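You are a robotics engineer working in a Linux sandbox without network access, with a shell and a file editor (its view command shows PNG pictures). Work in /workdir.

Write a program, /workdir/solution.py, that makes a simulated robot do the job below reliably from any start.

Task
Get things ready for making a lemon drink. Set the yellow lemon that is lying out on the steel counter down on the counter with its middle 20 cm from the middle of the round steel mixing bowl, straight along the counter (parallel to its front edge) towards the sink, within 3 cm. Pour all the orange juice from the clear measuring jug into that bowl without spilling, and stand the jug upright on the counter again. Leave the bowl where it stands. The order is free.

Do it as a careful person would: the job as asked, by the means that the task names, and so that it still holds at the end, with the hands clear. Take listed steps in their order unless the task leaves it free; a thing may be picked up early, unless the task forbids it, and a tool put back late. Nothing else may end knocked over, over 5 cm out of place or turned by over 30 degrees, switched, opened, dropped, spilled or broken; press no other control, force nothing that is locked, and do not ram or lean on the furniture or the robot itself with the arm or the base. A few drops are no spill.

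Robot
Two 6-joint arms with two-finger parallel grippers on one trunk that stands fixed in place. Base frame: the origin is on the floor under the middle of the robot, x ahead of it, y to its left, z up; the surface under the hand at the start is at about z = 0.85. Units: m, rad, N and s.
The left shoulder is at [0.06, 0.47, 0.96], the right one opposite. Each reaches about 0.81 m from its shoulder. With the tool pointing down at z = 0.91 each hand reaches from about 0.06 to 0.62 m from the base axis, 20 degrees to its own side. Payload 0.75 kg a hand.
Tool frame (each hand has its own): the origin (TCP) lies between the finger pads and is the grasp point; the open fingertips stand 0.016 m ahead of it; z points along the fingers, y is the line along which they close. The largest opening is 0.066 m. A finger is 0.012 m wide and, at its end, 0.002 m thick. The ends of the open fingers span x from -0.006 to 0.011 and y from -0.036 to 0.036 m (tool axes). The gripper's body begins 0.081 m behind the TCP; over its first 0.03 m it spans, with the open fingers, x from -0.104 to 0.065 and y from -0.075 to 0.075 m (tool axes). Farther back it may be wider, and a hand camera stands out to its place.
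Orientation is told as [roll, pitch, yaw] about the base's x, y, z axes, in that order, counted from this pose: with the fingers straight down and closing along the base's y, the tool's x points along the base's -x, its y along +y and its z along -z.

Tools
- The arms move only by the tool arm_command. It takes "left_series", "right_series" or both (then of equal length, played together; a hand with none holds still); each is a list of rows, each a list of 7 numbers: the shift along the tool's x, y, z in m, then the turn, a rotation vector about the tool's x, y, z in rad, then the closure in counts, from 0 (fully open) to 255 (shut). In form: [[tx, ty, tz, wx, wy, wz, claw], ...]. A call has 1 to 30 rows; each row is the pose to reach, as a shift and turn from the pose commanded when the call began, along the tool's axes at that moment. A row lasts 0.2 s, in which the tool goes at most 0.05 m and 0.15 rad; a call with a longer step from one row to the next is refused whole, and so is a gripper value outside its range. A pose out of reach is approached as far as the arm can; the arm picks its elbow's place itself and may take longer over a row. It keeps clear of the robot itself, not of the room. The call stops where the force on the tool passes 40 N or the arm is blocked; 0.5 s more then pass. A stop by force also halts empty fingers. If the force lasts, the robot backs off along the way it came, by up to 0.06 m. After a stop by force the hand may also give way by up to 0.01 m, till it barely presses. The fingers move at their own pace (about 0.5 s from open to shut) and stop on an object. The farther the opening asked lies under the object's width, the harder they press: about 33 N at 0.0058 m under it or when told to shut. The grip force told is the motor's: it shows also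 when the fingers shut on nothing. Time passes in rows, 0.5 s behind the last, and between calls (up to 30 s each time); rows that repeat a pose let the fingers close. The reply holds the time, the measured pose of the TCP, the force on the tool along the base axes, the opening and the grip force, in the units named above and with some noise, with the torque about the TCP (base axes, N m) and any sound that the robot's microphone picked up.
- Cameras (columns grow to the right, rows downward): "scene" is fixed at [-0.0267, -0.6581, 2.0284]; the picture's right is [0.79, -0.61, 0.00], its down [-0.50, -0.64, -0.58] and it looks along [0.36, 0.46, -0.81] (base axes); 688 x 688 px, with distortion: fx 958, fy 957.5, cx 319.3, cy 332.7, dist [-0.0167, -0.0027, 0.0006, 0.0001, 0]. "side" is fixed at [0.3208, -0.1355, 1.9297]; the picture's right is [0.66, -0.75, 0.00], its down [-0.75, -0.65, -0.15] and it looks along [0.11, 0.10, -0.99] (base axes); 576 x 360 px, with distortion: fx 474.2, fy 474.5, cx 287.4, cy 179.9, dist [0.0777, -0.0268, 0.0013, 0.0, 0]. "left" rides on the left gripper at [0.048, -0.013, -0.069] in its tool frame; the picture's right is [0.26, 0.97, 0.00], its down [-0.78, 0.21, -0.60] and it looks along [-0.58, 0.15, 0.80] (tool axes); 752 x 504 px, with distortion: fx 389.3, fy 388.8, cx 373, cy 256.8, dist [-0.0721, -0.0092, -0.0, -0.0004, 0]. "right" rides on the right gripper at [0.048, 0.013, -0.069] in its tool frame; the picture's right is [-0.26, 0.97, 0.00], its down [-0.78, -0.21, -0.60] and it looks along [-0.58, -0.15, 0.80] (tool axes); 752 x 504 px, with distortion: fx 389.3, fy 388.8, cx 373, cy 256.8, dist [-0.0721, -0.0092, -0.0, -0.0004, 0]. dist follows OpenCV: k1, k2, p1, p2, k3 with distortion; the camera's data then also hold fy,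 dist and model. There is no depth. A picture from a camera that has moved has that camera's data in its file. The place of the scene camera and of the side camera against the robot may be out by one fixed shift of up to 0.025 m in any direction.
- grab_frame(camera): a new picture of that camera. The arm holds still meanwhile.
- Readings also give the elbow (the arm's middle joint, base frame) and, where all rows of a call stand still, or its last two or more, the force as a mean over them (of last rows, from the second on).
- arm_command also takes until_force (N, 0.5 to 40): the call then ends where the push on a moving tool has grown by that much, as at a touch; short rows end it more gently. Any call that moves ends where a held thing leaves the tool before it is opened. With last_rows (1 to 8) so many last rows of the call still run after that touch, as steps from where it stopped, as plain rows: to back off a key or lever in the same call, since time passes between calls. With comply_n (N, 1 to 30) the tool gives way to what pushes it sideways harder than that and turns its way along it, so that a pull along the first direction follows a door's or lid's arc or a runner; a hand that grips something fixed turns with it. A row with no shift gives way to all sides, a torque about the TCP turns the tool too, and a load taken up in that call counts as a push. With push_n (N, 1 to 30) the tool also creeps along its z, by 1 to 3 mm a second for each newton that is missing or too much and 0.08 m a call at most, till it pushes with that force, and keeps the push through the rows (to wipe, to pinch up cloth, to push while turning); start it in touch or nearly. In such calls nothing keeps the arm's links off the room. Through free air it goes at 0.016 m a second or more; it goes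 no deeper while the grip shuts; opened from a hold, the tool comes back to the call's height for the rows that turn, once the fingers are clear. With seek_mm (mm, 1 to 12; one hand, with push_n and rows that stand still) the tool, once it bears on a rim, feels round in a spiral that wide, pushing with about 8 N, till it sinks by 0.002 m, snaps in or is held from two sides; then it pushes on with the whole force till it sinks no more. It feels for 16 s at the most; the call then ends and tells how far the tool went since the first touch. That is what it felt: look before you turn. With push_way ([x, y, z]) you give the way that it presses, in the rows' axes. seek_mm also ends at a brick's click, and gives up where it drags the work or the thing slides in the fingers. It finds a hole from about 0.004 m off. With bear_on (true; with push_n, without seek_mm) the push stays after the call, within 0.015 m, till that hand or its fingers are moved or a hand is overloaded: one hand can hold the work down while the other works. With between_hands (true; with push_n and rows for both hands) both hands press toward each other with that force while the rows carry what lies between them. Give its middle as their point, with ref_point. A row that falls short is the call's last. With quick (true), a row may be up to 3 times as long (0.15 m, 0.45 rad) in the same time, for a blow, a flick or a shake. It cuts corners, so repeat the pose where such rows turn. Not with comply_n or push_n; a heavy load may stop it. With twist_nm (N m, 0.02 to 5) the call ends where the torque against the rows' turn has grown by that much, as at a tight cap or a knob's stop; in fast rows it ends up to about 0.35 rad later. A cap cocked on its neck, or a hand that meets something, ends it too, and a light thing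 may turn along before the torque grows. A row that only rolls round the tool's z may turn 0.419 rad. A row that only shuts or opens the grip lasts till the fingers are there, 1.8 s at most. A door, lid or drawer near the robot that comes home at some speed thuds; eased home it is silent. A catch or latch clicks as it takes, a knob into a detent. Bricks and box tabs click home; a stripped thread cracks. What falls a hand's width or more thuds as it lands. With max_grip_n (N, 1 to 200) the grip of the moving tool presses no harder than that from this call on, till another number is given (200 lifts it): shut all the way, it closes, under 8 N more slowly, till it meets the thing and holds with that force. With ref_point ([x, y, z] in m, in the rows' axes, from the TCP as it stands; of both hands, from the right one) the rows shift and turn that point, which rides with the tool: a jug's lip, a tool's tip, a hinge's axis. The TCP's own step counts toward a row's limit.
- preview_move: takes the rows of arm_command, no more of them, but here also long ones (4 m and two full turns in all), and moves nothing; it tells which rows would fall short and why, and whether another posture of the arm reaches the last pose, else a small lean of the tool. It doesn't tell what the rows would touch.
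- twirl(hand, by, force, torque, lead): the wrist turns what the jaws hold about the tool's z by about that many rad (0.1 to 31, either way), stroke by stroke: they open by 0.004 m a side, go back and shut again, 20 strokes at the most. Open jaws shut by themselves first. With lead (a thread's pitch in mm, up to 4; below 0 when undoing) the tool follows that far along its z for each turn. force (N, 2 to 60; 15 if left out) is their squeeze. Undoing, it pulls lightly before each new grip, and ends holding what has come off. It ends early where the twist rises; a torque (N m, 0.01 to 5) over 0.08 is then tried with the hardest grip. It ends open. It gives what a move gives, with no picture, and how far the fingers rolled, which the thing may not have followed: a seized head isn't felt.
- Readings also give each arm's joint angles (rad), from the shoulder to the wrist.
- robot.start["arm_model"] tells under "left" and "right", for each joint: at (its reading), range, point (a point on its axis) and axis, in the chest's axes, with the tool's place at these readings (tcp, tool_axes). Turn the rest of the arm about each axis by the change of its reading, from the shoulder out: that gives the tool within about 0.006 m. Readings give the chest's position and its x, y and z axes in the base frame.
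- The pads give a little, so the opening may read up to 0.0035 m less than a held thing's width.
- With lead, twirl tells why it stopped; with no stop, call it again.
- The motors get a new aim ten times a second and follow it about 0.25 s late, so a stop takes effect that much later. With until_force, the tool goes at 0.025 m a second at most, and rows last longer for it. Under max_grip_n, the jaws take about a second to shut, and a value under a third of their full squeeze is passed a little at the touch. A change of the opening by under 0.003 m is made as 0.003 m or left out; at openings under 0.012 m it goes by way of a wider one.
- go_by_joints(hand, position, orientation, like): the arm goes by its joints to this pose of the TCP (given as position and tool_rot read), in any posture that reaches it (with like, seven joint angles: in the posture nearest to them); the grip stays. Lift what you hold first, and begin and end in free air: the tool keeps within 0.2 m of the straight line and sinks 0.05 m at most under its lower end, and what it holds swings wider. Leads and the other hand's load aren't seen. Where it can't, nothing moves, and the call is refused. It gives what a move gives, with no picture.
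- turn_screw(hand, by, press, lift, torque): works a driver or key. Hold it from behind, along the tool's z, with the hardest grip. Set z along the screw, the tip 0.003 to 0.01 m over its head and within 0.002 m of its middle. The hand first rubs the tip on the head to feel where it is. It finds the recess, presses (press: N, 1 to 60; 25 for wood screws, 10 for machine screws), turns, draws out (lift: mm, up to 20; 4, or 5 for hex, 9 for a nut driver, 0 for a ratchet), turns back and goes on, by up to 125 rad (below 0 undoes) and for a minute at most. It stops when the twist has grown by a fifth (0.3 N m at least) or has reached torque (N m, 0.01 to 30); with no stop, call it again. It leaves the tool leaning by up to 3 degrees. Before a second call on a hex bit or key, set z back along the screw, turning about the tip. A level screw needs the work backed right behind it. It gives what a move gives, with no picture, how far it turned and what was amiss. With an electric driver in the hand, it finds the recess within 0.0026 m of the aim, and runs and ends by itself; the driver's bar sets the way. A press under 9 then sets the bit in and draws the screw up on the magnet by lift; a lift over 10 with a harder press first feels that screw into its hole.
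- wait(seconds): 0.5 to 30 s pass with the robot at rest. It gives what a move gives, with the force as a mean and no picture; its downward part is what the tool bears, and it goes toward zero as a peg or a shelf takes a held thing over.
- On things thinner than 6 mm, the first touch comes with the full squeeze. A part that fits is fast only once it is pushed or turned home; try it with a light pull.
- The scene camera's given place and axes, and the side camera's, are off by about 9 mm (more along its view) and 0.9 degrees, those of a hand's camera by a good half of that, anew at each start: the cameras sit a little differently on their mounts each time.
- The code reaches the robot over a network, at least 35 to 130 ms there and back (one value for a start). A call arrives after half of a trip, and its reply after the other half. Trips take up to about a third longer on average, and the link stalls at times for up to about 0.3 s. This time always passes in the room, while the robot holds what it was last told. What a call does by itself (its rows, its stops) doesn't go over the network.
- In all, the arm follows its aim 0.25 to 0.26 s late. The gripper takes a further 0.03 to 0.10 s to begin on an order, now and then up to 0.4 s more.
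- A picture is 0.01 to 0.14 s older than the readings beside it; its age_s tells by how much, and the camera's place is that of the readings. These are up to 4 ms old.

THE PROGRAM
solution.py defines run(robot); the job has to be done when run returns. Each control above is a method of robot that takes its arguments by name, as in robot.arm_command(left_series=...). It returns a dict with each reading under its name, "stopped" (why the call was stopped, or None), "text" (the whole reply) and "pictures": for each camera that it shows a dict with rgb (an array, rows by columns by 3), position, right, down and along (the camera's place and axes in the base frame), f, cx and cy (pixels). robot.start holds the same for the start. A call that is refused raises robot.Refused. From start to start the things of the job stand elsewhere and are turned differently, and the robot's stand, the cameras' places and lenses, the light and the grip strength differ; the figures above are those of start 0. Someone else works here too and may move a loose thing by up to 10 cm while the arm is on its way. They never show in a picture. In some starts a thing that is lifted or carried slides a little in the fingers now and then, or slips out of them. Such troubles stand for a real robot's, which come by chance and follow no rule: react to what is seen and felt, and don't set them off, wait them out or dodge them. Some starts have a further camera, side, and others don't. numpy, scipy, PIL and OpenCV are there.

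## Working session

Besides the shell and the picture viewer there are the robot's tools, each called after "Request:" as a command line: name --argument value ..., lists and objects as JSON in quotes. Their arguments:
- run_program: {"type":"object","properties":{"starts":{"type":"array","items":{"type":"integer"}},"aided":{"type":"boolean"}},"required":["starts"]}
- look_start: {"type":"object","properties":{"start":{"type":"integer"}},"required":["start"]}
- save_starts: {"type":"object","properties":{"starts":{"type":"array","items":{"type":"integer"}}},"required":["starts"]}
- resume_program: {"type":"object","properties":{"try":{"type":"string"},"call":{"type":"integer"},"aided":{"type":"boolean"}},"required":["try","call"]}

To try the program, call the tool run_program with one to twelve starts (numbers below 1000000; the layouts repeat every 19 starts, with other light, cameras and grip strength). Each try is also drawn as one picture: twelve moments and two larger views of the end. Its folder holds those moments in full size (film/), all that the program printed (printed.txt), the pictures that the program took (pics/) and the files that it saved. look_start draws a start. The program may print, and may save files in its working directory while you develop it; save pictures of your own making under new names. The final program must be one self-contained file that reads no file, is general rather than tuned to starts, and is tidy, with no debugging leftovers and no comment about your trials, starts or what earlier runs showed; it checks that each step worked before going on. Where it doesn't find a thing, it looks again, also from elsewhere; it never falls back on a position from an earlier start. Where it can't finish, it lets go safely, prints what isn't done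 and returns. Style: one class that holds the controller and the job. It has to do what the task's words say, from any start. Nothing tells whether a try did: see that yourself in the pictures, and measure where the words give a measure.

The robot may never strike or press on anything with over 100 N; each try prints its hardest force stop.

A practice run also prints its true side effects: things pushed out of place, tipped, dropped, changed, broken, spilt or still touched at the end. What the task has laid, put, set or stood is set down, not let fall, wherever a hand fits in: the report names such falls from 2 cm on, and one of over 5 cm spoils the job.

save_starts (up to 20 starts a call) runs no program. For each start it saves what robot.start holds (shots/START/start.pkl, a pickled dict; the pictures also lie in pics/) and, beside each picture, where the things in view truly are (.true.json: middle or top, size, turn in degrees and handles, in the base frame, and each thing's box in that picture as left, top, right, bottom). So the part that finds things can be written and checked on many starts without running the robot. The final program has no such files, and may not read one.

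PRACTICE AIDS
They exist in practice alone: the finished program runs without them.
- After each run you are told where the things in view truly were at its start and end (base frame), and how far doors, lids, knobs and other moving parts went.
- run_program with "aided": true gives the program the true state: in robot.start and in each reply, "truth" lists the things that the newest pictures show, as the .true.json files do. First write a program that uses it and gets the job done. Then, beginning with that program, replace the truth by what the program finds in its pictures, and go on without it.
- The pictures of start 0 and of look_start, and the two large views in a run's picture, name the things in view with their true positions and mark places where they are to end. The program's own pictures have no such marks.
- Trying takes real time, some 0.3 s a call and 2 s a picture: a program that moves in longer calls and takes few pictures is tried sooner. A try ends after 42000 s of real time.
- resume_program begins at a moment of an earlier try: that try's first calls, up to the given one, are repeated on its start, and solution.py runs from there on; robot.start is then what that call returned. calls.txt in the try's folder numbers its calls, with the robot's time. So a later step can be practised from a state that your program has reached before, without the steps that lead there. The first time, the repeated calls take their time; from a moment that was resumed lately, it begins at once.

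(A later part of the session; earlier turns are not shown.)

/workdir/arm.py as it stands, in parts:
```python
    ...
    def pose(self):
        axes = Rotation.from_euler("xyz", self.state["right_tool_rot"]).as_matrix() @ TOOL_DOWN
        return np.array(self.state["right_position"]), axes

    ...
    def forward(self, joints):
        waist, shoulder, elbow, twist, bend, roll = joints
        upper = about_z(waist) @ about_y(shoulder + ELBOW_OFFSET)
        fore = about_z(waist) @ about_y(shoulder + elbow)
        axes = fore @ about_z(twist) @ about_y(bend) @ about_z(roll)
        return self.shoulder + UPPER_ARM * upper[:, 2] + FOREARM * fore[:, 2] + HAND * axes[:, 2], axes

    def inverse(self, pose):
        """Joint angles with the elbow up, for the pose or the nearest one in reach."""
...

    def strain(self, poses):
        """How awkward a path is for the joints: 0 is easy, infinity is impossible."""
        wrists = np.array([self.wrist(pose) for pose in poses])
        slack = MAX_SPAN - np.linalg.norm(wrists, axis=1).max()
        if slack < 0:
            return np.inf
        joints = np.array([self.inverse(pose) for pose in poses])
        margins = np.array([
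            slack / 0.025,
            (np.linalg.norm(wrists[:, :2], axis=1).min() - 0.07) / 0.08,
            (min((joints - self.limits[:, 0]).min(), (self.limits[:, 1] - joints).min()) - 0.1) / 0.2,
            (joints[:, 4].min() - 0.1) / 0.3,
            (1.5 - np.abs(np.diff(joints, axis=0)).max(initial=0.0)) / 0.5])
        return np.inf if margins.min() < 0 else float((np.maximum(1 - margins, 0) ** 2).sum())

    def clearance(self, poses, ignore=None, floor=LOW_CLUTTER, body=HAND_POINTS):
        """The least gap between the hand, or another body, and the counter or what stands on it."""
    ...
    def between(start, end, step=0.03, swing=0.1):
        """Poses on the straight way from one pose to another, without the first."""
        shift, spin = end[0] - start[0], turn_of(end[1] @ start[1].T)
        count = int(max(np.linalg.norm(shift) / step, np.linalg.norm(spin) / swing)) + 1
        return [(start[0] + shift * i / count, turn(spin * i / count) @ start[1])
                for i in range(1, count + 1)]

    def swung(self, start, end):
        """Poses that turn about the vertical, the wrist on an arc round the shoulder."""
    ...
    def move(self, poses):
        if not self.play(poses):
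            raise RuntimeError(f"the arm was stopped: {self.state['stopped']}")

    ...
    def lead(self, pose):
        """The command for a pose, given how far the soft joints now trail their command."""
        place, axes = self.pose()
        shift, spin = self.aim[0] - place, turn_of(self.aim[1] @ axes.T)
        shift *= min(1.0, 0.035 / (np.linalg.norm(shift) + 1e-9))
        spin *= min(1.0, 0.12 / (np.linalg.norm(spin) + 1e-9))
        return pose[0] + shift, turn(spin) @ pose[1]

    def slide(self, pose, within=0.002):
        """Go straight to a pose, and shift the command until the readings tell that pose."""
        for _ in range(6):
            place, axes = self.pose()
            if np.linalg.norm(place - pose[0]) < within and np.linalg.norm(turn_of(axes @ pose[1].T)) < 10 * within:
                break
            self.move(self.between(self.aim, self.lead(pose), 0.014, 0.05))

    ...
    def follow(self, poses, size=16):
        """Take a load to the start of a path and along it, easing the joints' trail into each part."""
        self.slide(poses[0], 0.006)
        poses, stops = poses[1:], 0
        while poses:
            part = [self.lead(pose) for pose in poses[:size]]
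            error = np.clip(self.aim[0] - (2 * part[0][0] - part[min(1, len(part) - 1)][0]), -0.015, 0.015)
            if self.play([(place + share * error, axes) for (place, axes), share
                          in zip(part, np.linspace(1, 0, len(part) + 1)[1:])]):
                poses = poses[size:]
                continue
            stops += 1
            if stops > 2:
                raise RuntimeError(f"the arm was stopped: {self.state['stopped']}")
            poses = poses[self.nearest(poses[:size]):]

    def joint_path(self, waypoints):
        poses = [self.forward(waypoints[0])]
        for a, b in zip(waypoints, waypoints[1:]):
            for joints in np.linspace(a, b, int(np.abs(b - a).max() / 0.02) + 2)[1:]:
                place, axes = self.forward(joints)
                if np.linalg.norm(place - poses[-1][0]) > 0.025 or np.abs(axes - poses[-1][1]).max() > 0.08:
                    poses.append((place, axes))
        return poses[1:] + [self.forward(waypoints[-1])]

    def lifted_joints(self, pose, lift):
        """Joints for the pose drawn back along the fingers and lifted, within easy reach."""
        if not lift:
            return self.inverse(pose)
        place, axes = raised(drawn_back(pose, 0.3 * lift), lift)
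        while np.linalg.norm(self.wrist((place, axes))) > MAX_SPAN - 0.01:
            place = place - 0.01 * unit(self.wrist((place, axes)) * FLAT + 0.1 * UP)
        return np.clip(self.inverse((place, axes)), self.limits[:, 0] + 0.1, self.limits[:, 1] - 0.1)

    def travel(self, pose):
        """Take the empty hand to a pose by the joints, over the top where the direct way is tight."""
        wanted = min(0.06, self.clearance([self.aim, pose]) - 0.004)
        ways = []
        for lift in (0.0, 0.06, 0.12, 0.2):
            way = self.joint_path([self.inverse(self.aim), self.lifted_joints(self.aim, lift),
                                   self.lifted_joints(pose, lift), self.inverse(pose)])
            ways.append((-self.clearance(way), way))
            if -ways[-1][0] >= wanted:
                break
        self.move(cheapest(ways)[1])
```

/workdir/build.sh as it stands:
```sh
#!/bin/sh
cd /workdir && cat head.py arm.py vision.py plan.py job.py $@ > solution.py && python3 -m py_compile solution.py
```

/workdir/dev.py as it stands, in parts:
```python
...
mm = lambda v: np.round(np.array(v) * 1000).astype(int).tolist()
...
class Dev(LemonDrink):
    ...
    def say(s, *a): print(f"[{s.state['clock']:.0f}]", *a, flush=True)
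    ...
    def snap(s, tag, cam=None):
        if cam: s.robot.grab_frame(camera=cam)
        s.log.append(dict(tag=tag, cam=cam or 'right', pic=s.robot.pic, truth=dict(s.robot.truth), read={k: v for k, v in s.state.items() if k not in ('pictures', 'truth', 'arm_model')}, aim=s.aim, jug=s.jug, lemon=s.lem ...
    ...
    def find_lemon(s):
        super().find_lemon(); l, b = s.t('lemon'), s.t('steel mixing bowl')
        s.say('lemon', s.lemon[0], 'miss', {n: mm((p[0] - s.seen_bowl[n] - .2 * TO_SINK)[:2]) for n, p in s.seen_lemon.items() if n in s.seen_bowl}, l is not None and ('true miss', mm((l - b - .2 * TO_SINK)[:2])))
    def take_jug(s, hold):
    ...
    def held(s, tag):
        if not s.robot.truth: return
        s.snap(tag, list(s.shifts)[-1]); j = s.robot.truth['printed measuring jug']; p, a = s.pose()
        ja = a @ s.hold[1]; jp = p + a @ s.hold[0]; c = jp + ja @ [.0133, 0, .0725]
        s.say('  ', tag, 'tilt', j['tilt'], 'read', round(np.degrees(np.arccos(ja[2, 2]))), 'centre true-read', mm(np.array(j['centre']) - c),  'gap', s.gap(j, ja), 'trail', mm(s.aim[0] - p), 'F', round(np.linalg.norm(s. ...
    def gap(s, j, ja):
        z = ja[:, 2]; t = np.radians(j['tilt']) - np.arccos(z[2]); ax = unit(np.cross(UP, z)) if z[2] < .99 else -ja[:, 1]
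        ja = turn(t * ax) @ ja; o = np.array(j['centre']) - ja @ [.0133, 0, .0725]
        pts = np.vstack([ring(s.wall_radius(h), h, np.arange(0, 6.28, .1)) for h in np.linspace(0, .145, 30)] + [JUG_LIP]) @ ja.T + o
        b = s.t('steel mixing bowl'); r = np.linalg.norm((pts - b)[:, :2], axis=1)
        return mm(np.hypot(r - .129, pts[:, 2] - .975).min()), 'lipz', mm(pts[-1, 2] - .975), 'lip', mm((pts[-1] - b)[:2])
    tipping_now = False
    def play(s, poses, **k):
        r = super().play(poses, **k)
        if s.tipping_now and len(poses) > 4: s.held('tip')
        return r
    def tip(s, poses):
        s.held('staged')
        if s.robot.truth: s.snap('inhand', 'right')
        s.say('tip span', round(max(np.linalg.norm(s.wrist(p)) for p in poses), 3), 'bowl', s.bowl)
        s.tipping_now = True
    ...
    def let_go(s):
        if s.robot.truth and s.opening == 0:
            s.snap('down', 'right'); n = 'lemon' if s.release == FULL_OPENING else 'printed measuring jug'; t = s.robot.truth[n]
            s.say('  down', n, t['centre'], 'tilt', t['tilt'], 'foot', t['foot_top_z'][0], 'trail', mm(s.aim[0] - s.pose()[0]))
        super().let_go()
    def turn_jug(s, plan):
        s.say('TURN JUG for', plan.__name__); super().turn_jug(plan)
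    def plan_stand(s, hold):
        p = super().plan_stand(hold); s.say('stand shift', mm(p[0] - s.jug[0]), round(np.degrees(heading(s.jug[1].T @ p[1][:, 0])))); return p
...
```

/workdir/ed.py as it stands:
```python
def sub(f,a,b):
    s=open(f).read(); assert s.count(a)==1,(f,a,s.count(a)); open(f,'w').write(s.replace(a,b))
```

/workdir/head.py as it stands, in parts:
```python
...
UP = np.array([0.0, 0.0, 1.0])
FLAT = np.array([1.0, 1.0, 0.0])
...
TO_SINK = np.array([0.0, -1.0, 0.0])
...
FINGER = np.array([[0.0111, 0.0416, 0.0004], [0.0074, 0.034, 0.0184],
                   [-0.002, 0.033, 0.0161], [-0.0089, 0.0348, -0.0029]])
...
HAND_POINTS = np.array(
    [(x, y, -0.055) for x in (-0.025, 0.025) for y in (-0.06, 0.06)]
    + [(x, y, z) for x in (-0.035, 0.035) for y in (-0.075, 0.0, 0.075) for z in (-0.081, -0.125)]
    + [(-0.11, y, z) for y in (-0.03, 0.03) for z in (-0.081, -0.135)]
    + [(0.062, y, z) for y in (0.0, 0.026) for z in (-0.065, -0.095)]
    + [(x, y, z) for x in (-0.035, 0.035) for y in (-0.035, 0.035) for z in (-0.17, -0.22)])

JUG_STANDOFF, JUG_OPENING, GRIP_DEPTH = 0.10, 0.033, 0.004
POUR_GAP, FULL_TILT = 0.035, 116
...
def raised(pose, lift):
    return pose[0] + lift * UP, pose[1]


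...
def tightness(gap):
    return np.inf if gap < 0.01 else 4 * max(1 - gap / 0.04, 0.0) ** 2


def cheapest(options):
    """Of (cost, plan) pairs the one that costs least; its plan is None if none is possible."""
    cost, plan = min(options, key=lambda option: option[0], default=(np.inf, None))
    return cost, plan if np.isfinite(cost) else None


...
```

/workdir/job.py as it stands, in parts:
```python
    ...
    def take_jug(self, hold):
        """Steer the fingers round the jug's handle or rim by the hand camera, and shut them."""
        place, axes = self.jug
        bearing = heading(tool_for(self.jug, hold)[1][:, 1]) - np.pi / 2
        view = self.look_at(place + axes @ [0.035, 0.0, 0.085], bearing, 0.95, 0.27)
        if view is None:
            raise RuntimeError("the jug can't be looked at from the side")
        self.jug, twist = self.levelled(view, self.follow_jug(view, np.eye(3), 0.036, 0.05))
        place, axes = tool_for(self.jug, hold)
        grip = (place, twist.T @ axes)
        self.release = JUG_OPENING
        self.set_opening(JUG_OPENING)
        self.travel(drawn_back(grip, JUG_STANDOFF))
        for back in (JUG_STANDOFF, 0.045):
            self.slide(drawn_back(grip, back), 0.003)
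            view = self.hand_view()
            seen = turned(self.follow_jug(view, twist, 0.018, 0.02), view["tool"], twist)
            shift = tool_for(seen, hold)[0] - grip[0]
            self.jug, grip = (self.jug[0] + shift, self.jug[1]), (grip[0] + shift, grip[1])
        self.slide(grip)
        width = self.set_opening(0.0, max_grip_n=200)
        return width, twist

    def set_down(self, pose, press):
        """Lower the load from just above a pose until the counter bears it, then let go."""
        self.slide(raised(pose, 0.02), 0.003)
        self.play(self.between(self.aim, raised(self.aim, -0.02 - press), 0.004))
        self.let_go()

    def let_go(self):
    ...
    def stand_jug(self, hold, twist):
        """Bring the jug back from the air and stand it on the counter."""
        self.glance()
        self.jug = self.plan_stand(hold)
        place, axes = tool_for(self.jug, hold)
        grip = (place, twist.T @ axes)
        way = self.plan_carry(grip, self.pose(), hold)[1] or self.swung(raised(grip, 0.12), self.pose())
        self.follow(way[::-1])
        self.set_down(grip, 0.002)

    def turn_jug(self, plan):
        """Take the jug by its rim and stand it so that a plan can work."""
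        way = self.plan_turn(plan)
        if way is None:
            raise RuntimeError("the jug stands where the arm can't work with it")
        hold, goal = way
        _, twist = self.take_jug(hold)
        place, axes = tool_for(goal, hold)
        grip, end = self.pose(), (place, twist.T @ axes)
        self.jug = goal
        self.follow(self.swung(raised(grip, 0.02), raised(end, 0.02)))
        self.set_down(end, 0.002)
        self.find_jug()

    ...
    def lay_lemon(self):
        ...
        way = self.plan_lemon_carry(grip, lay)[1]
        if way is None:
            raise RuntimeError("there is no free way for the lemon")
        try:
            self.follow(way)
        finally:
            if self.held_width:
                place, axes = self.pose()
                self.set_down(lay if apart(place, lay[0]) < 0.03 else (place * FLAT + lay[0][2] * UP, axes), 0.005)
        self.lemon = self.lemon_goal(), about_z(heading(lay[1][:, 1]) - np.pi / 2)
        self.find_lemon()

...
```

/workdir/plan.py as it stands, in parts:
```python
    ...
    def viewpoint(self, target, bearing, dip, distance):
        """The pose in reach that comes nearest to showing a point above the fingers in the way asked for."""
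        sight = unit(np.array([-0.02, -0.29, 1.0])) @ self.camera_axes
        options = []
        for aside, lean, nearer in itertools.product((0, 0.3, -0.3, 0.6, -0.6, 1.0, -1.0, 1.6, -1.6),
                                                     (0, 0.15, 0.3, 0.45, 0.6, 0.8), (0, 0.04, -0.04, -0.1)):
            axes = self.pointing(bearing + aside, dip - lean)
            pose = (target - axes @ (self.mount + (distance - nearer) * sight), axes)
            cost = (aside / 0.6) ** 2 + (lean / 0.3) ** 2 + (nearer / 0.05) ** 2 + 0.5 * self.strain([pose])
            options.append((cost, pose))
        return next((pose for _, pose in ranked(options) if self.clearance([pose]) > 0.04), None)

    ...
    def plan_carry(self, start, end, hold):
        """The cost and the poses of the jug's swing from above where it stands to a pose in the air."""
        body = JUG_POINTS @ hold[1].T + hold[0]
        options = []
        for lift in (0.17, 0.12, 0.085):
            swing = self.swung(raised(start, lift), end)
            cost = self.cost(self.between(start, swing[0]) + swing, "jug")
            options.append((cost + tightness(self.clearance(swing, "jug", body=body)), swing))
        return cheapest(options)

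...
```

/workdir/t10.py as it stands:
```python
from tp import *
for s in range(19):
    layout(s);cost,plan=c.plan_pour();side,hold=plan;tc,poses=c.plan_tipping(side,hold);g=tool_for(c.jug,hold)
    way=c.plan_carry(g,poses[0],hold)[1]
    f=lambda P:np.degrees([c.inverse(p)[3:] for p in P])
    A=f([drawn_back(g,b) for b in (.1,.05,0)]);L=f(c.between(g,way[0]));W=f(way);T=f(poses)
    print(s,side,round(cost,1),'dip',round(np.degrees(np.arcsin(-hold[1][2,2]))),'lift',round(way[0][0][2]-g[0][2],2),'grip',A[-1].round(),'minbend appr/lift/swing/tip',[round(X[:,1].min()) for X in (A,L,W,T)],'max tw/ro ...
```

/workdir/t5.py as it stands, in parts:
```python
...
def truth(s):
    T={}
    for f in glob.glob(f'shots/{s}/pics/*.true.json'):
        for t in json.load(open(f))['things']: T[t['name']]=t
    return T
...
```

```bash
cd /workdir && python3 - <<'E'
from ed import sub
sub('head.py','''JUG_STANDOFF, JUG_OPENING, GRIP_DEPTH = 0.10, 0.033, 0.004''','''WHOLE_HAND = np.vstack([HAND_POINTS, FINGER, FINGER * [1, -1, 1]])

JUG_STANDOFF, JUG_OPENING, GRIP_DEPTH = 0.10, 0.027, 0.003
SET_DOWN_PUSH = 0.012''')
sub('head.py','''for z in (-0.17, -0.22)])

WHOLE''','''for z in (-0.17, -0.22)])
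WHOLE''')
sub('arm.py','''    def strain(self, poses):''','''    def joints(self):
        """The commanded joint angles, but the readings for joints that are not near them."""
        read, commanded = np.delete(self.state["right_joint angles"], 2), self.inverse(self.aim)
        return np.where(np.abs(read - commanded) > 0.1, read, commanded)

    def flipped(self):
        """Whether the wrist, in passing straight, has come to bend the other way."""
        return np.abs(self.joints() - self.inverse(self.aim)).max() > 1.2

    def strain(self, poses):''')
sub('arm.py','''        self.slide(poses[0], 0.006)
        poses, stops = poses[1:], 0
''','''        self.slide(poses[0], 0.006)
        if self.flipped():
            self.move(self.joint_path([self.joints(), self.inverse(self.aim)]))
            self.slide(poses[0], 0.006)
        poses, stops = poses[1:], 0
''')
sub('arm.py','''        poses = [self.forward(waypoints[0])]
        for a, b in zip(waypoints, waypoints[1:]):
            for joints in np.linspace(a, b, int(np.abs(b - a).max() / 0.02) + 2)[1:]:
                place, axes = self.forward(joints)
                if np.linalg.norm(place - poses[-1][0]) > 0.025 or np.abs(axes - poses[-1][1]).max() > 0.08:
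                    poses.append((place, axes))
''','''        poses, last = [self.forward(waypoints[0])], waypoints[0]
        for a, b in zip(waypoints, waypoints[1:]):
            for joints in np.linspace(a, b, int(np.abs(b - a).max() / 0.02) + 2)[1:]:
                place, axes = self.forward(joints)
                if (np.linalg.norm(place - poses[-1][0]) > 0.025 or np.abs(axes - poses[-1][1]).max() > 0.08
                        or np.abs(joints - last).max() > 0.15):
                    poses.append((place, axes))
                    last = joints
''')
sub('arm.py','''        if not lift:
            return self.inverse(pose)
        place, axes = raised(''','''        place, axes = raised(''')
sub('arm.py','''        wanted = min(0.06, self.clearance([self.aim, pose]) - 0.004)
        ways = []
        for lift in (0.0, 0.06, 0.12, 0.2):
            way = self.joint_path([self.inverse(self.aim), self.lifted_joints(self.aim, lift),
                                   self.lifted_joints(pose, lift), self.inverse(pose)])
            ways.append((-self.clearance(way), way))
            if -ways[-1][0] >= wanted:
                break
        self.move(cheapest(ways)[1])''','''        for _ in range(2):
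            ways = []
            for lift in (0.0, 0.06, 0.12, 0.2):
                over = [self.lifted_joints(end, lift) for end in (self.aim, pose) if lift]
                way = self.joint_path([self.joints(), *over, self.inverse(pose)])
                ways.append((lift + 20 * self.crowding(way), way))
            self.move(cheapest(ways)[1])
            if not self.flipped():
                return

    def crowding(self, way):
        """By how much a way comes nearer to things than it has to; the farther from its ends, the more room it needs."""
        gaps = np.array([self.clearance([pose], floor=0.02, body=WHOLE_HAND) for pose in [self.aim] + way])
        rows = np.arange(len(gaps))
        wanted = np.minimum(np.minimum(gaps[0] + 0.006 * rows, gaps[-1] + 0.006 * rows[::-1]), 0.08)
        return float((wanted - gaps).max())''')
sub('plan.py','if self.clearance([pose]) > 0.04), None)','if self.clearance([pose], body=WHOLE_HAND) > 0.04), None)')
sub('plan.py','''        for lift in (0.17, 0.12, 0.085):
            swing = self.swung(raised(start, lift), end)
            cost = self.cost(self.between(start, swing[0]) + swing, "jug")
            options.append((cost + tightness(self.clearance(swing, "jug", body=body)), swing))
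''','''        for lift in (0.23, 0.17, 0.12, 0.085):
            swing = self.swung(raised(start, lift), end)
            cost = self.cost(swing, "jug") + tightness(self.clearance(swing, "jug", body=body))
            options.append((cost + lift, swing))
''')
sub('job.py','for back in (JUG_STANDOFF, 0.045):','for back in (JUG_STANDOFF, 0.045, 0.02):')
sub('job.py','''    def set_down(self, pose, press):
        """Lower the load from just above a pose until the counter bears it, then let go."""
        self.slide(raised(pose, 0.02), 0.003)
        self.play(self.between(self.aim, raised(self.aim, -0.02 - press), 0.004))
        self.let_go()
''','''    def set_down(self, pose):
        """Lower the load to a pose with a light push on the counter, take the push off, and let go."""
        self.move(self.between(self.aim, raised(pose, 0.025), 0.012))
        place, axes = self.lead(pose)
        self.play(self.between(self.aim, (place * FLAT + (pose[0][2] - SET_DOWN_PUSH) * UP, axes), 0.004))
        self.play([raised(self.aim, self.pose()[0][2] - self.aim[0][2])])
        self.let_go()
''')
sub('job.py','self.set_down(grip, 0.002)','self.set_down(grip)')
sub('job.py','self.set_down(end, 0.002)','self.set_down(end)')
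sub('job.py','lay[0][2] * UP, axes), 0.005)','lay[0][2] * UP, axes))')
sub('dev.py',"""l is not None and ('true miss', mm((l - b - .2 * TO_SINK)[:2])))""","""l is not None and ('true miss', mm((l - b - .2 * TO_SINK)[:2]), 'tilt', s.robot.truth['lemon']['tilt']))""")
sub('dev.py',"if s.tipping_now and len(poses) > 4: s.held('tip')","if s.tipping_now and len(poses) > 4:\n            s.count += 1\n            if s.count % 3 == 0: s.held('tip')")
sub('dev.py',"    tipping_now = False\n    def play","    tipping_now = False; count = 0\n    def flipped(s):\n        r = super().flipped()\n        if r: s.say('FLIPPED', np.degrees(s.joints()).round(), np.degrees(s.inverse(s.aim)).round())\n        return r\n    def play")
sub('dev.py',"""        super().let_go()
""","""        super().let_go()
        if s.robot.truth:
            s.snap('free', 'right'); s.say('  free', [(s.robot.truth[n]['centre'], s.robot.truth[n]['yaw'], s.robot.truth[n]['tilt']) for n in ('lemon', 'printed measuring jug')])
""")
E
python3 t10.py
```

```text
0 1 2.3 dip 25 lift 0.09 grip [-64.  83. 128.] minbend appr/lift/swing/tip [83, 85, 22, 22] max tw/roll [138, 128]
1 -1 3.4 dip 25 lift 0.23 grip [-74.  71. 131.] minbend appr/lift/swing/tip [71, 72, 16, 30] max tw/roll [146, 131]
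2 -1 1.1 dip 32 lift 0.17 grip [-61.  76. 126.] minbend appr/lift/swing/tip [76, 78, 23, 23] max tw/roll [124, 126]
3 1 2.0 dip 25 lift 0.17 grip [-144.   28.  155.] minbend appr/lift/swing/tip [27, 16, 21, 22] max tw/roll [144, 155]
4 1 0.8 dip 32 lift 0.12 grip [  48.   94. -131.] minbend appr/lift/swing/tip [94, 97, 26, 25] max tw/roll [137, 131]
5 -1 4.6 dip 25 lift 0.23 grip [-80.  61. 123.] minbend appr/lift/swing/tip [61, 62, 17, 30] max tw/roll [146, 123]
6 -1 3.8 dip 25 lift 0.23 grip [-73.  70. 121.] minbend appr/lift/swing/tip [70, 72, 17, 30] max tw/roll [146, 121]
7 1 3.3 dip 25 lift 0.23 grip [ 103.   47. -136.] minbend appr/lift/swing/tip [47, 45, 15, 22] max tw/roll [138, 136]
8 1 0.8 dip 32 lift 0.12 grip [  53.   86. -130.] minbend appr/lift/swing/tip [86, 89, 26, 26] max tw/roll [137, 130]
9 -1 6.9 dip 25 lift 0.09 grip [-67.  75.  96.] minbend appr/lift/swing/tip [75, 76, 14, 30] max tw/roll [145, 97]
10 1 3.7 dip 25 lift 0.23 grip [ 148.   30. -159.] minbend appr/lift/swing/tip [25, 15, 16, 22] max tw/roll [148, 159]
11 1 2.6 dip 32 lift 0.12 grip [  57.   86. -111.] minbend appr/lift/swing/tip [86, 88, 24, 24] max tw/roll [146, 111]
12 -1 3.2 dip 25 lift 0.23 grip [-76.  66. 124.] minbend appr/lift/swing/tip [66, 68, 16, 30] max tw/roll [146, 124]
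13 1 1.3 dip 32 lift 0.17 grip [ 132.   15. -140.] minbend appr/lift/swing/tip [14, 11, 26, 26] max tw/roll [136, 140]
14 -1 2.1 dip 32 lift 0.17 grip [ 154.   15. -159.] minbend appr/lift/swing/tip [9, 7, 22, 23] max tw/roll [154, 159]
15 -1 2.5 dip 25 lift 0.09 grip [  91.   55. -133.] minbend appr/lift/swing/tip [55, 55, 22, 22] max tw/roll [138, 133]
16 -1 4.5 dip 20 lift 0.09 grip [ 111.   50. -143.] minbend appr/lift/swing/tip [50, 46, 28, 28] max tw/roll [150, 143]
17 1 1.0 dip 32 lift 0.09 grip [-106.   30.  128.] minbend appr/lift/swing/tip [30, 29, 21, 23] max tw/roll [124, 128]
18 -1 2.1 dip 32 lift 0.12 grip [-94.  39. 125.] minbend appr/lift/swing/tip [39, 39, 19, 28] max tw/roll [134, 125]
```

```bash
cd /workdir && python3 - <<'E'
from ed import sub
sub('plan.py','options.append((cost + lift, swing))','options.append((cost + 2 * abs(lift - 0.17), swing))')
E
./build.sh dev.py; cat > sm.sh <<'E'
#!/bin/sh
for d in /workdir/runs/$1*; do echo "== $d"; grep -v "${2:-tip tilt}" $d/printed.txt | cut -c1-200; done
E
chmod +x sm.sh
```

```text
(no output)
```

Request:
run_program --starts '[33,32,29,38]' --aided true

```text
start 33: the program ran to its end; ended at 258 s after 168 calls; force stops 1, the hardest at 42 N; side effects: none; picture: runs/012_start33/film.png
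truly, at the start (base frame, m): lemon middle [0.435, -0.147, 0.878], turned -115.0 degrees; steel counter top top [0.675, -0.43, 0.85], turned -90.0 degrees; printed measuring jug middle [0.422, -0.371, 0.922], turned 122.0 degrees; steel mixing bowl middle [0.506, 0.096, 0.912], turned -90.0 degrees
truly, at the end (base frame, m): lemon middle [0.429, 0.01, 0.879], turned 105.0 degrees; steel counter top top [0.675, -0.43, 0.85], turned -90.0 degrees; printed measuring jug middle [0.427, -0.362, 0.922], turned 92.0 degrees; steel mixing bowl middle [0.516, 0.103, 0.912], turned -90.0 degrees
truly, parts that move: fridge power switch turns from -9 (shut) to 9 (open) degrees: 9 at the start, 9 to 9 on the way, 9 at the end; fridge thermostat dial turns from -60 (shut) to 60 (open) degrees: 0 at the start, 0 to 0 on the way, 0 at the end; kitchen scale tare button slides from 0 (shut) to 2 (open) mm: -0 at the start, -0 to -0 on the way, -0 at the end

[142]    tip tilt 32 read 20 centre true-read [6, 4, 9] gap (38, 'lipz', 150, 'lip', [-50, -48]) trail [-17, 8, -9] F 22 w 0.0095
[149]    tip tilt 69 read 58 centre true-read [11, -1, 25] gap (73, 'lipz', 102, 'lip', [-16, 18]) trail [-24, 11, -10] F 9 w 0.0095
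[156]    tip tilt 93 read 83 centre true-read [20, -5, 30] gap (70, 'lipz', 51, 'lip', [-14, 17]) trail [-19, 13, -12] F 5 w 0.0091
[162]    tip tilt 117 read 107 centre true-read [26, -12, 32] gap (106, 'lipz', 62, 'lip', [-10, 10]) trail [-20, 17, -4] F 12 w 0.0091
[179]    tip tilt 87 read 77 centre true-read [18, -5, 30] gap (90, 'lipz', 82, 'lip', [-9, 16]) trail [-32, 9, 18] F 9 w 0.0091
[184]    tip tilt 9 read 1 centre true-read [4, -6, -4] gap (64, 'lipz', 193, 'lip', [-107, -99]) trail [-20, 0, -3] F 18 w 0.0091
[184] stand shift [0, 0, 0] 0
[202]   down printed measuring jug [0.428, -0.358, 0.924] tilt 2 foot 0.847 trail [8, 6, -2]
[207]   free [([0.429, 0.01, 0.879], 105.0, 75), ([0.427, -0.362, 0.922], 92.0, 0)]
[211]   jug_in #30 match 0.48 juice 0.01
[211] jug [ 0.433 -0.376  0.848] 93 level 0.0 ('err', [5, -1, -2], 1)
[215] lemon [0.427 0.031 0.879] miss {'scene': [-91, 114]} ('true miss', [-87, 107], 'tilt', 75)
[215] TURN JUG for plan_lemon
lay_lemon: the jug stands where the arm can't work with it
[221] lemon [0.427 0.031 0.879] miss {'scene': [-90, 115]} ('true miss', [-87, 107], 'tilt', 75)
[221] TURN JUG for plan_lemon
lay_lemon: the jug stands where the arm can't work with it
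[227] lemon [0.427 0.031 0.879] miss {'scene': [-90, 115]} ('true miss', [-87, 107], 'tilt', 75)
[227] TURN JUG for plan_lemon
lay_lemon: the jug stands where the arm can't work with it
[233] lemon [0.427 0.031 0.879] miss {'scene': [-90, 115]} ('true miss', [-87, 107], 'tilt', 75)
[233] TURN JUG for plan_lemon
lay_lemon: the jug stands where the arm can't work with it
[240] lemon [0.427 0.031 0.879] miss {'scene': [-90, 115]} ('true miss', [-87, 107], 'tilt', 75)
[240] TURN JUG for plan_lemon
lay_lemon: the jug stands where the arm can't work with it
[246] lemon [0.427 0.031 0.879] miss {'scene': [-90, 115]} ('true miss', [-87, 107], 'tilt', 75)
[246] TURN JUG for plan_lemon
lay_lemon: the jug stands where the arm can't work with it
[252] lemon [0.427 0.031 0.879] miss {'scene': [-94, 113]} ('true miss', [-87, 107], 'tilt', 75)
[252] TURN JUG for plan_lemon
lay_lemon: the jug stands where the arm can't work with it
Not done: the lemon was not seen at its place beside the bowl.
[258] END fmax 30 cpu 81

start 32: the program ran to its end; ended at 200 s after 136 calls; force stops 0; side effects: none; picture: runs/012_start32/film.png
truly, at the start (base frame, m): lemon middle [0.392, -0.129, 0.878], turned -69.0 degrees; steel counter top top [0.625, -0.43, 0.85], turned -90.0 degrees; printed measuring jug middle [0.492, -0.309, 0.922], turned -71.0 degrees; steel mixing bowl middle [0.466, 0.1, 0.912], turned -90.0 degrees; scouring pad middle [0.6, 0.37, 0.855]
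truly, at the end (base frame, m): lemon middle [0.464, -0.098, 0.878], turned -123.0 degrees; steel counter top top [0.625, -0.43, 0.85], turned -90.0 degrees; printed measuring jug middle [0.462, -0.373, 0.922], turned -74.0 degrees; steel mixing bowl middle [0.466, 0.1, 0.912], turned -90.0 degrees; scouring pad middle [0.6, 0.37, 0.855]
truly, parts that move: kitchen scale tare button slides from 0 (shut) to 2 (open) mm: -0 at the start, -0 to -0 on the way, -0 at the end
0, 0]
[50]   free [([0.392, -0.129, 0.878], -69.0, 0), ([0.445, -0.33, 0.922], -74.0, 0)]
[53]   jug_in #10 match 0.48 juice 0.56
[53] jug [ 0.445 -0.321  0.851] -79 level 0.0285 ('err', [4, -4, 1], -5)
[57]   track filled_jug_shape #11 rate 0.40 shift [0, 7, 7] rot [ 1.9 -0.5  1. ]
[64]   track filled_jug_shape #12 rate 0.31 shift [-6, 3, -2] rot [ 1.8 -0.3 -0.4]
[69]   track filled_jug_shape #13 rate 0.34 shift [-1, 8, -4] rot [1.8 0.4 0.1]
[72]   track filled_jug_shape #14 rate 0.41 shift [0, 6, 5] rot [ 2.1 -0.1  0.4]
[75]   pre-shut jug [1, 1, 0] 0 handle in read tool [-12, -2, 5]
[76] took jug w 0.0097 dip 32 twist [-1.9  0.4  0. ] ('nudged', [4, 0, 1], 0)
[85]    staged tilt 6 read 0 centre true-read [5, -4, -7] gap (32, 'lipz', 166, 'lip', [-62, -136]) trail [1, 5, 5] F 19 w 0.0095
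[85] tip span 0.569 bowl [0.475 0.098 0.85 ]
[94]    tip tilt 56 read 51 centre true-read [12, -10, -5] gap (58, 'lipz', 102, 'lip', [36, -32]) trail [-2, 1, 3] F 5 w 0.0095
[100]    tip tilt 80 read 75 centre true-read [13, -11, 0] gap (49, 'lipz', 47, 'lip', [38, -37]) trail [-7, -9, 31] F 23 w 0.0092
[107]    tip tilt 104 read 99 centre true-read [13, -12, 5] gap (77, 'lipz', 49, 'lip', [41, -39]) trail [-1, 1, -1] F 5 w 0.009
[121]    tip tilt 100 read 96 centre true-read [12, -11, 3] gap (79, 'lipz', 53, 'lip', [37, -36]) trail [-4, -12, 33] F 9 w 0.009
[127]    tip tilt 43 read 39 centre true-read [8, -9, -5] gap (54, 'lipz', 134, 'lip', [23, -47]) trail [-9, -8, 31] F 31 w 0.009
[128] stand shift [14, -46, 0] 0
[142]   down printed measuring jug [0.462, -0.373, 0.923] tilt 0 foot 0.85 trail [-1, -1, -1]
[147]   free [([0.392, -0.129, 0.878], -69.0, 0), ([0.462, -0.373, 0.922], -74.0, 0)]
[151]   jug_in #27 match 0.45 juice 0.00
[151] jug [ 0.461 -0.367  0.852] -79 level 0.0 ('err', [3, -7, 2], -5)
[155] lemon [ 0.4   -0.134  0.879] miss {'scene': [-75, -32], 'side': [-76, -32]} ('true miss', [-74, -29], 'tilt', 0)
[155] take lemon bearing -254 dip 65
[163]   lemon_near #28 ([-3, 1, -3], 107, 0.27)
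[169]   lemon_near #29 ([-4, 2, 1], 107, 0.22)
[172]   lemon_near #30 ([-1, 0, 0], 105, 0.2)
[176] took lemon w 0.0528 14.1 ('nudged', [1, 0, 0], 'tcp-lemon', [-1, -2, -1])
[188]   down lemon [0.474, -0.099, 0.879] tilt 5 foot 0.846 trail [0, -3, 1]
[192]   free [([0.464, -0.098, 0.878], -123.0, 25), ([0.462, -0.373, 0.922], -74.0, 0)]
[198] lemon [ 0.462 -0.098  0.879] miss {'scene': [-6, 2], 'side': [-5, -1]} ('true miss', [-2, 2], 'tilt', 25)
[200] END fmax 31 cpu 37

start 29: the program ran to its end; ended at 170 s after 106 calls; force stops 0; side effects: none; picture: runs/012_start29/film.png
truly, at the start (base frame, m): lemon middle [0.337, -0.041, 0.878], turned -166.0 degrees; steel counter top top [0.625, -0.33, 0.85], turned -90.0 degrees; printed measuring jug middle [0.334, -0.268, 0.922], turned -59.0 degrees; steel mixing bowl middle [0.485, 0.189, 0.912], turned -90.0 degrees; nail brush middle [0.56, -0.4, 0.867], turned -102.0 degrees; dish brush middle [0.57, -0.59, 0.87], turned -86.0 degrees; scouring pad middle [0.6, 0.47, 0.855]
truly, at the end (base frame, m): lemon middle [0.492, -0.013, 0.878], turned -140.0 degrees; steel counter top top [0.625, -0.33, 0.85], turned -90.0 degrees; printed measuring jug middle [0.332, -0.267, 0.922], turned -59.0 degrees; steel mixing bowl middle [0.485, 0.189, 0.912], turned -90.0 degrees; scouring pad middle [0.6, 0.47, 0.855]
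truly, parts that move: sanitiser bottle trigger turns from 0 (shut) to 20 (open) degrees: -0 at the start, -0 to -0 on the way, -0 at the end; kitchen scale tare button slides from 0 (shut) to 2 (open) mm: -0 at the start, -0 to -0 on the way, -0 at the end; fridge power switch turns from -9 (shut) to 9 (open) degrees: 9 at the start, 9 to 9 on the way, 9 at the end; fridge thermostat dial turns from -60 (shut) to 60 (open) degrees: 0 at the start, 0 to 0 on the way, 0 at the end; first fridge door turns from 0 (shut) to 105 (open) degrees: 0 at the start, 0 to 0 on the way, 0 at the end
wl [0.483 0.194 0.85 ] mount [6, 3, -5] 0.58 shifts {'scene': [28, 11, 0], 'side': [14, 11, 0]} ('err', [-2, 5])
[12]   jug_in #1 match 0.39 juice 0.42
[12] jug [ 0.334 -0.255  0.849] -56 level 0.024 ('err', [7, 2, 0], 3)
[17]   track filled_jug_shape #2 rate 0.44 shift [-12, -13, -9] rot [-3.4  0.7 -0.6]
[25]   track filled_jug_shape #3 rate 0.33 shift [-9, 5, 2] rot [ 1.8 -0.8  0.9]
[30]   track filled_jug_shape #4 rate 0.27 shift [8, 2, 7] rot [0.4 0.3 0.4]
[33]   track filled_jug_shape #5 rate 0.38 shift [3, 0, 1] rot [1.1 0.4 0.2]
[37]   pre-shut jug [2, 2, 0] 0 handle in read tool [5, -3, -6]
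[39] took jug w 0.0094 dip 25 twist [ 3.4 -0.8  0. ] ('nudged', [2, 3, 1], 1)
[49]    staged tilt 6 read 0 centre true-read [-1, 7, -1] gap (84, 'lipz', 169, 'lip', [3, -176]) trail [1, 1, 9] F 18 w 0.009
[49] tip span 0.574 bowl [0.483 0.195 0.85 ]
[58]    tip tilt 46 read 41 centre true-read [-7, -3, -7] gap (29, 'lipz', 111, 'lip', [-17, -45]) trail [-1, -2, 13] F 28 w 0.0086
[65]    tip tilt 72 read 68 centre true-read [-6, -6, -6] gap (40, 'lipz', 58, 'lip', [-7, -41]) trail [-2, -3, 7] F 3 w 0.0086
[72]    tip tilt 96 read 92 centre true-read [-4, -5, -3] gap (45, 'lipz', 23, 'lip', [-4, -44]) trail [-2, -2, 11] F 18 w 0.0079
[79]    tip tilt 120 read 116 centre true-read [-4, -4, -1] gap (57, 'lipz', 28, 'lip', [-1, -43]) trail [-3, -2, 13] F 28 w 0.0079
[94]    tip tilt 64 read 60 centre true-read [-6, -1, -5] gap (49, 'lipz', 86, 'lip', [-6, -34]) trail [-5, -14, 43] F 9 w 0.0076
[98] stand shift [0, 0, 0] 0
[113]   down printed measuring jug [0.331, -0.267, 0.924] tilt 1 foot 0.849 trail [-1, 1, 0]
[117]   free [([0.337, -0.041, 0.878], -166.0, 0), ([0.332, -0.267, 0.922], -59.0, 0)]
[122]   jug_in #18 match 0.37 juice 0.01
[122] jug [ 0.332 -0.255  0.849] -56 level 0.0 ('err', [7, 1, -1], 3)
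[127] lemon [ 0.332 -0.037  0.879] miss {'scene': [-151, -31], 'side': [-152, -32]} ('true miss', [-148, -30], 'tilt', 0)
[127] take lemon bearing 14 dip 55
[135]   lemon_near #19 ([9, -12, -1], 16, 0.38)
[138]   lemon_near #20 ([1, 0, -2], 21, 0.32)
[141]   lemon_near #21 ([0, 1, 1], 17, 0.38)
[146] took lemon w 0.0529 11.8 ('nudged', [1, 0, 1], 'tcp-lemon', [4, -6, 1])
[157]   down lemon [0.492, -0.013, 0.878] tilt 0 foot 0.85 trail [-3, 1, 0]
[162]   free [([0.492, -0.013, 0.878], -140.0, 0), ([0.332, -0.267, 0.922], -59.0, 0)]
[167] lemon [ 0.499 -0.02   0.879] miss {'scene': [5, -5], 'side': [4, -5]} ('true miss', [7, -2], 'tilt', 0)
[170] END fmax 35 cpu 28

start 38: the program ran to its end; ended at 176 s after 107 calls; force stops 0; side effects: none; picture: runs/012_start38/film.png
truly, at the start (base frame, m): lemon middle [0.372, -0.073, 0.878], turned -173.0 degrees; steel counter top top [0.625, -0.38, 0.85], turned -90.0 degrees; printed measuring jug middle [0.512, -0.251, 0.922], turned -142.0 degrees; steel mixing bowl middle [0.486, 0.18, 0.912], turned -90.0 degrees; nail brush middle [0.56, -0.45, 0.867], turned -102.0 degrees; scouring pad middle [0.6, 0.42, 0.855]; dish brush middle [0.57, -0.64, 0.87], turned -86.0 degrees
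truly, at the end (base frame, m): lemon middle [0.49, -0.02, 0.878], turned -134.0 degrees; steel counter top top [0.625, -0.38, 0.85], turned -90.0 degrees; printed measuring jug middle [0.514, -0.245, 0.922], turned -144.0 degrees; steel mixing bowl middle [0.486, 0.18, 0.912], turned -90.0 degrees; scouring pad middle [0.6, 0.42, 0.855]
truly, parts that move: kitchen scale tare button slides from 0 (shut) to 2 (open) mm: -0 at the start, -0 to -0 on the way, -0 at the end
0.192 0.85 ] mount [1, -1, -8] 0.49 shifts {'scene': [-28, 14, 0], 'side': [-21, 21, 0]} ('err', [-8, 12])
[13]   jug_in #1 match 0.49 juice 0.39
[13] jug [ 0.526 -0.234  0.852] -140 level 0.0235 ('err', [4, 9, 2], 2)
[20]   track filled_jug_shape #2 rate 0.38 shift [-4, -5, -2] rot [-1.3  0.7 -0.6]
[27]   track filled_jug_shape #3 rate 0.32 shift [-10, 6, -3] rot [0.6 0.6 0.4]
[31]   track filled_jug_shape #4 rate 0.35 shift [4, -6, 6] rot [ 0.3 -0.3  0. ]
[36]   track filled_jug_shape #5 rate 0.37 shift [-1, 1, -4] rot [-0.3 -0.2  0.2]
[41]   pre-shut jug [0, 0, 0] 0 handle in read tool [-5, -1, 0]
[43] took jug w 0.0086 dip 25 twist [ 1.3 -0.7  0. ] ('nudged', [0, 0, 1], 0)
[54]    staged tilt 3 read 0 centre true-read [7, 0, -2] gap (40, 'lipz', 171, 'lip', [-72, -135]) trail [-5, -4, 26] F 21 w 0.0086
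[54] tip span 0.578 bowl [0.478 0.192 0.85 ]
[62]    tip tilt 55 read 52 centre true-read [7, -5, -2] gap (42, 'lipz', 106, 'lip', [5, -22]) trail [-3, -2, 8] F 3 w 0.0079
[69]    tip tilt 79 read 76 centre true-read [6, -5, -4] gap (35, 'lipz', 41, 'lip', [5, -26]) trail [-3, -2, 8] F 15 w 0.0079
[76]    tip tilt 103 read 100 centre true-read [6, -4, 2] gap (67, 'lipz', 34, 'lip', [7, -26]) trail [-3, -1, 11] F 28 w 0.0077
[93]    tip tilt 99 read 97 centre true-read [6, -4, 1] gap (78, 'lipz', 50, 'lip', [5, -22]) trail [-4, -14, 37] F 34 w 0.0077
[99]    tip tilt 41 read 39 centre true-read [3, -5, -5] gap (51, 'lipz', 148, 'lip', [-8, -41]) trail [-7, -11, 32] F 31 w 0.0065
[100] stand shift [0, 0, 0] 0
[115]   down printed measuring jug [0.512, -0.247, 0.923] tilt 1 foot 0.849 trail [-3, 0, 0]
[120]   free [([0.372, -0.073, 0.878], -173.0, 0), ([0.514, -0.245, 0.922], -144.0, 0)]
[125]   jug_in #18 match 0.51 juice 0.01
[125] jug [ 0.523 -0.23   0.851] -140 level 0.0 ('err', [-1, 8, 2], 4)
[130] lemon [ 0.362 -0.057  0.879] miss {'scene': [-111, -42], 'side': [-121, -56]} ('true miss', [-114, -53], 'tilt', 0)
[130] take lemon bearing 6 dip 55
[138]   lemon_near #19 ([15, -12, -7], 21, 0.59)
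[141]   lemon_near #20 ([-11, 0, 6], 14, 0.29)
[143]   lemon_near #21 ([1, 0, -1], 14, 0.43)
[149] took lemon w 0.0521 13.3 ('nudged', [0, 1, 1], 'tcp-lemon', [-4, 4, -1])
[161]   down lemon [0.49, -0.02, 0.879] tilt 1 foot 0.849 trail [-4, 0, 1]
[166]   free [([0.49, -0.02, 0.878], -134.0, 0), ([0.514, -0.245, 0.922], -144.0, 0)]
[173] lemon [ 0.487 -0.018  0.879] miss {'scene': [4, 8], 'side': [-1, -5]} ('true miss', [4, 0], 'tilt', 0)
[176] END fmax 34 cpu 28
```

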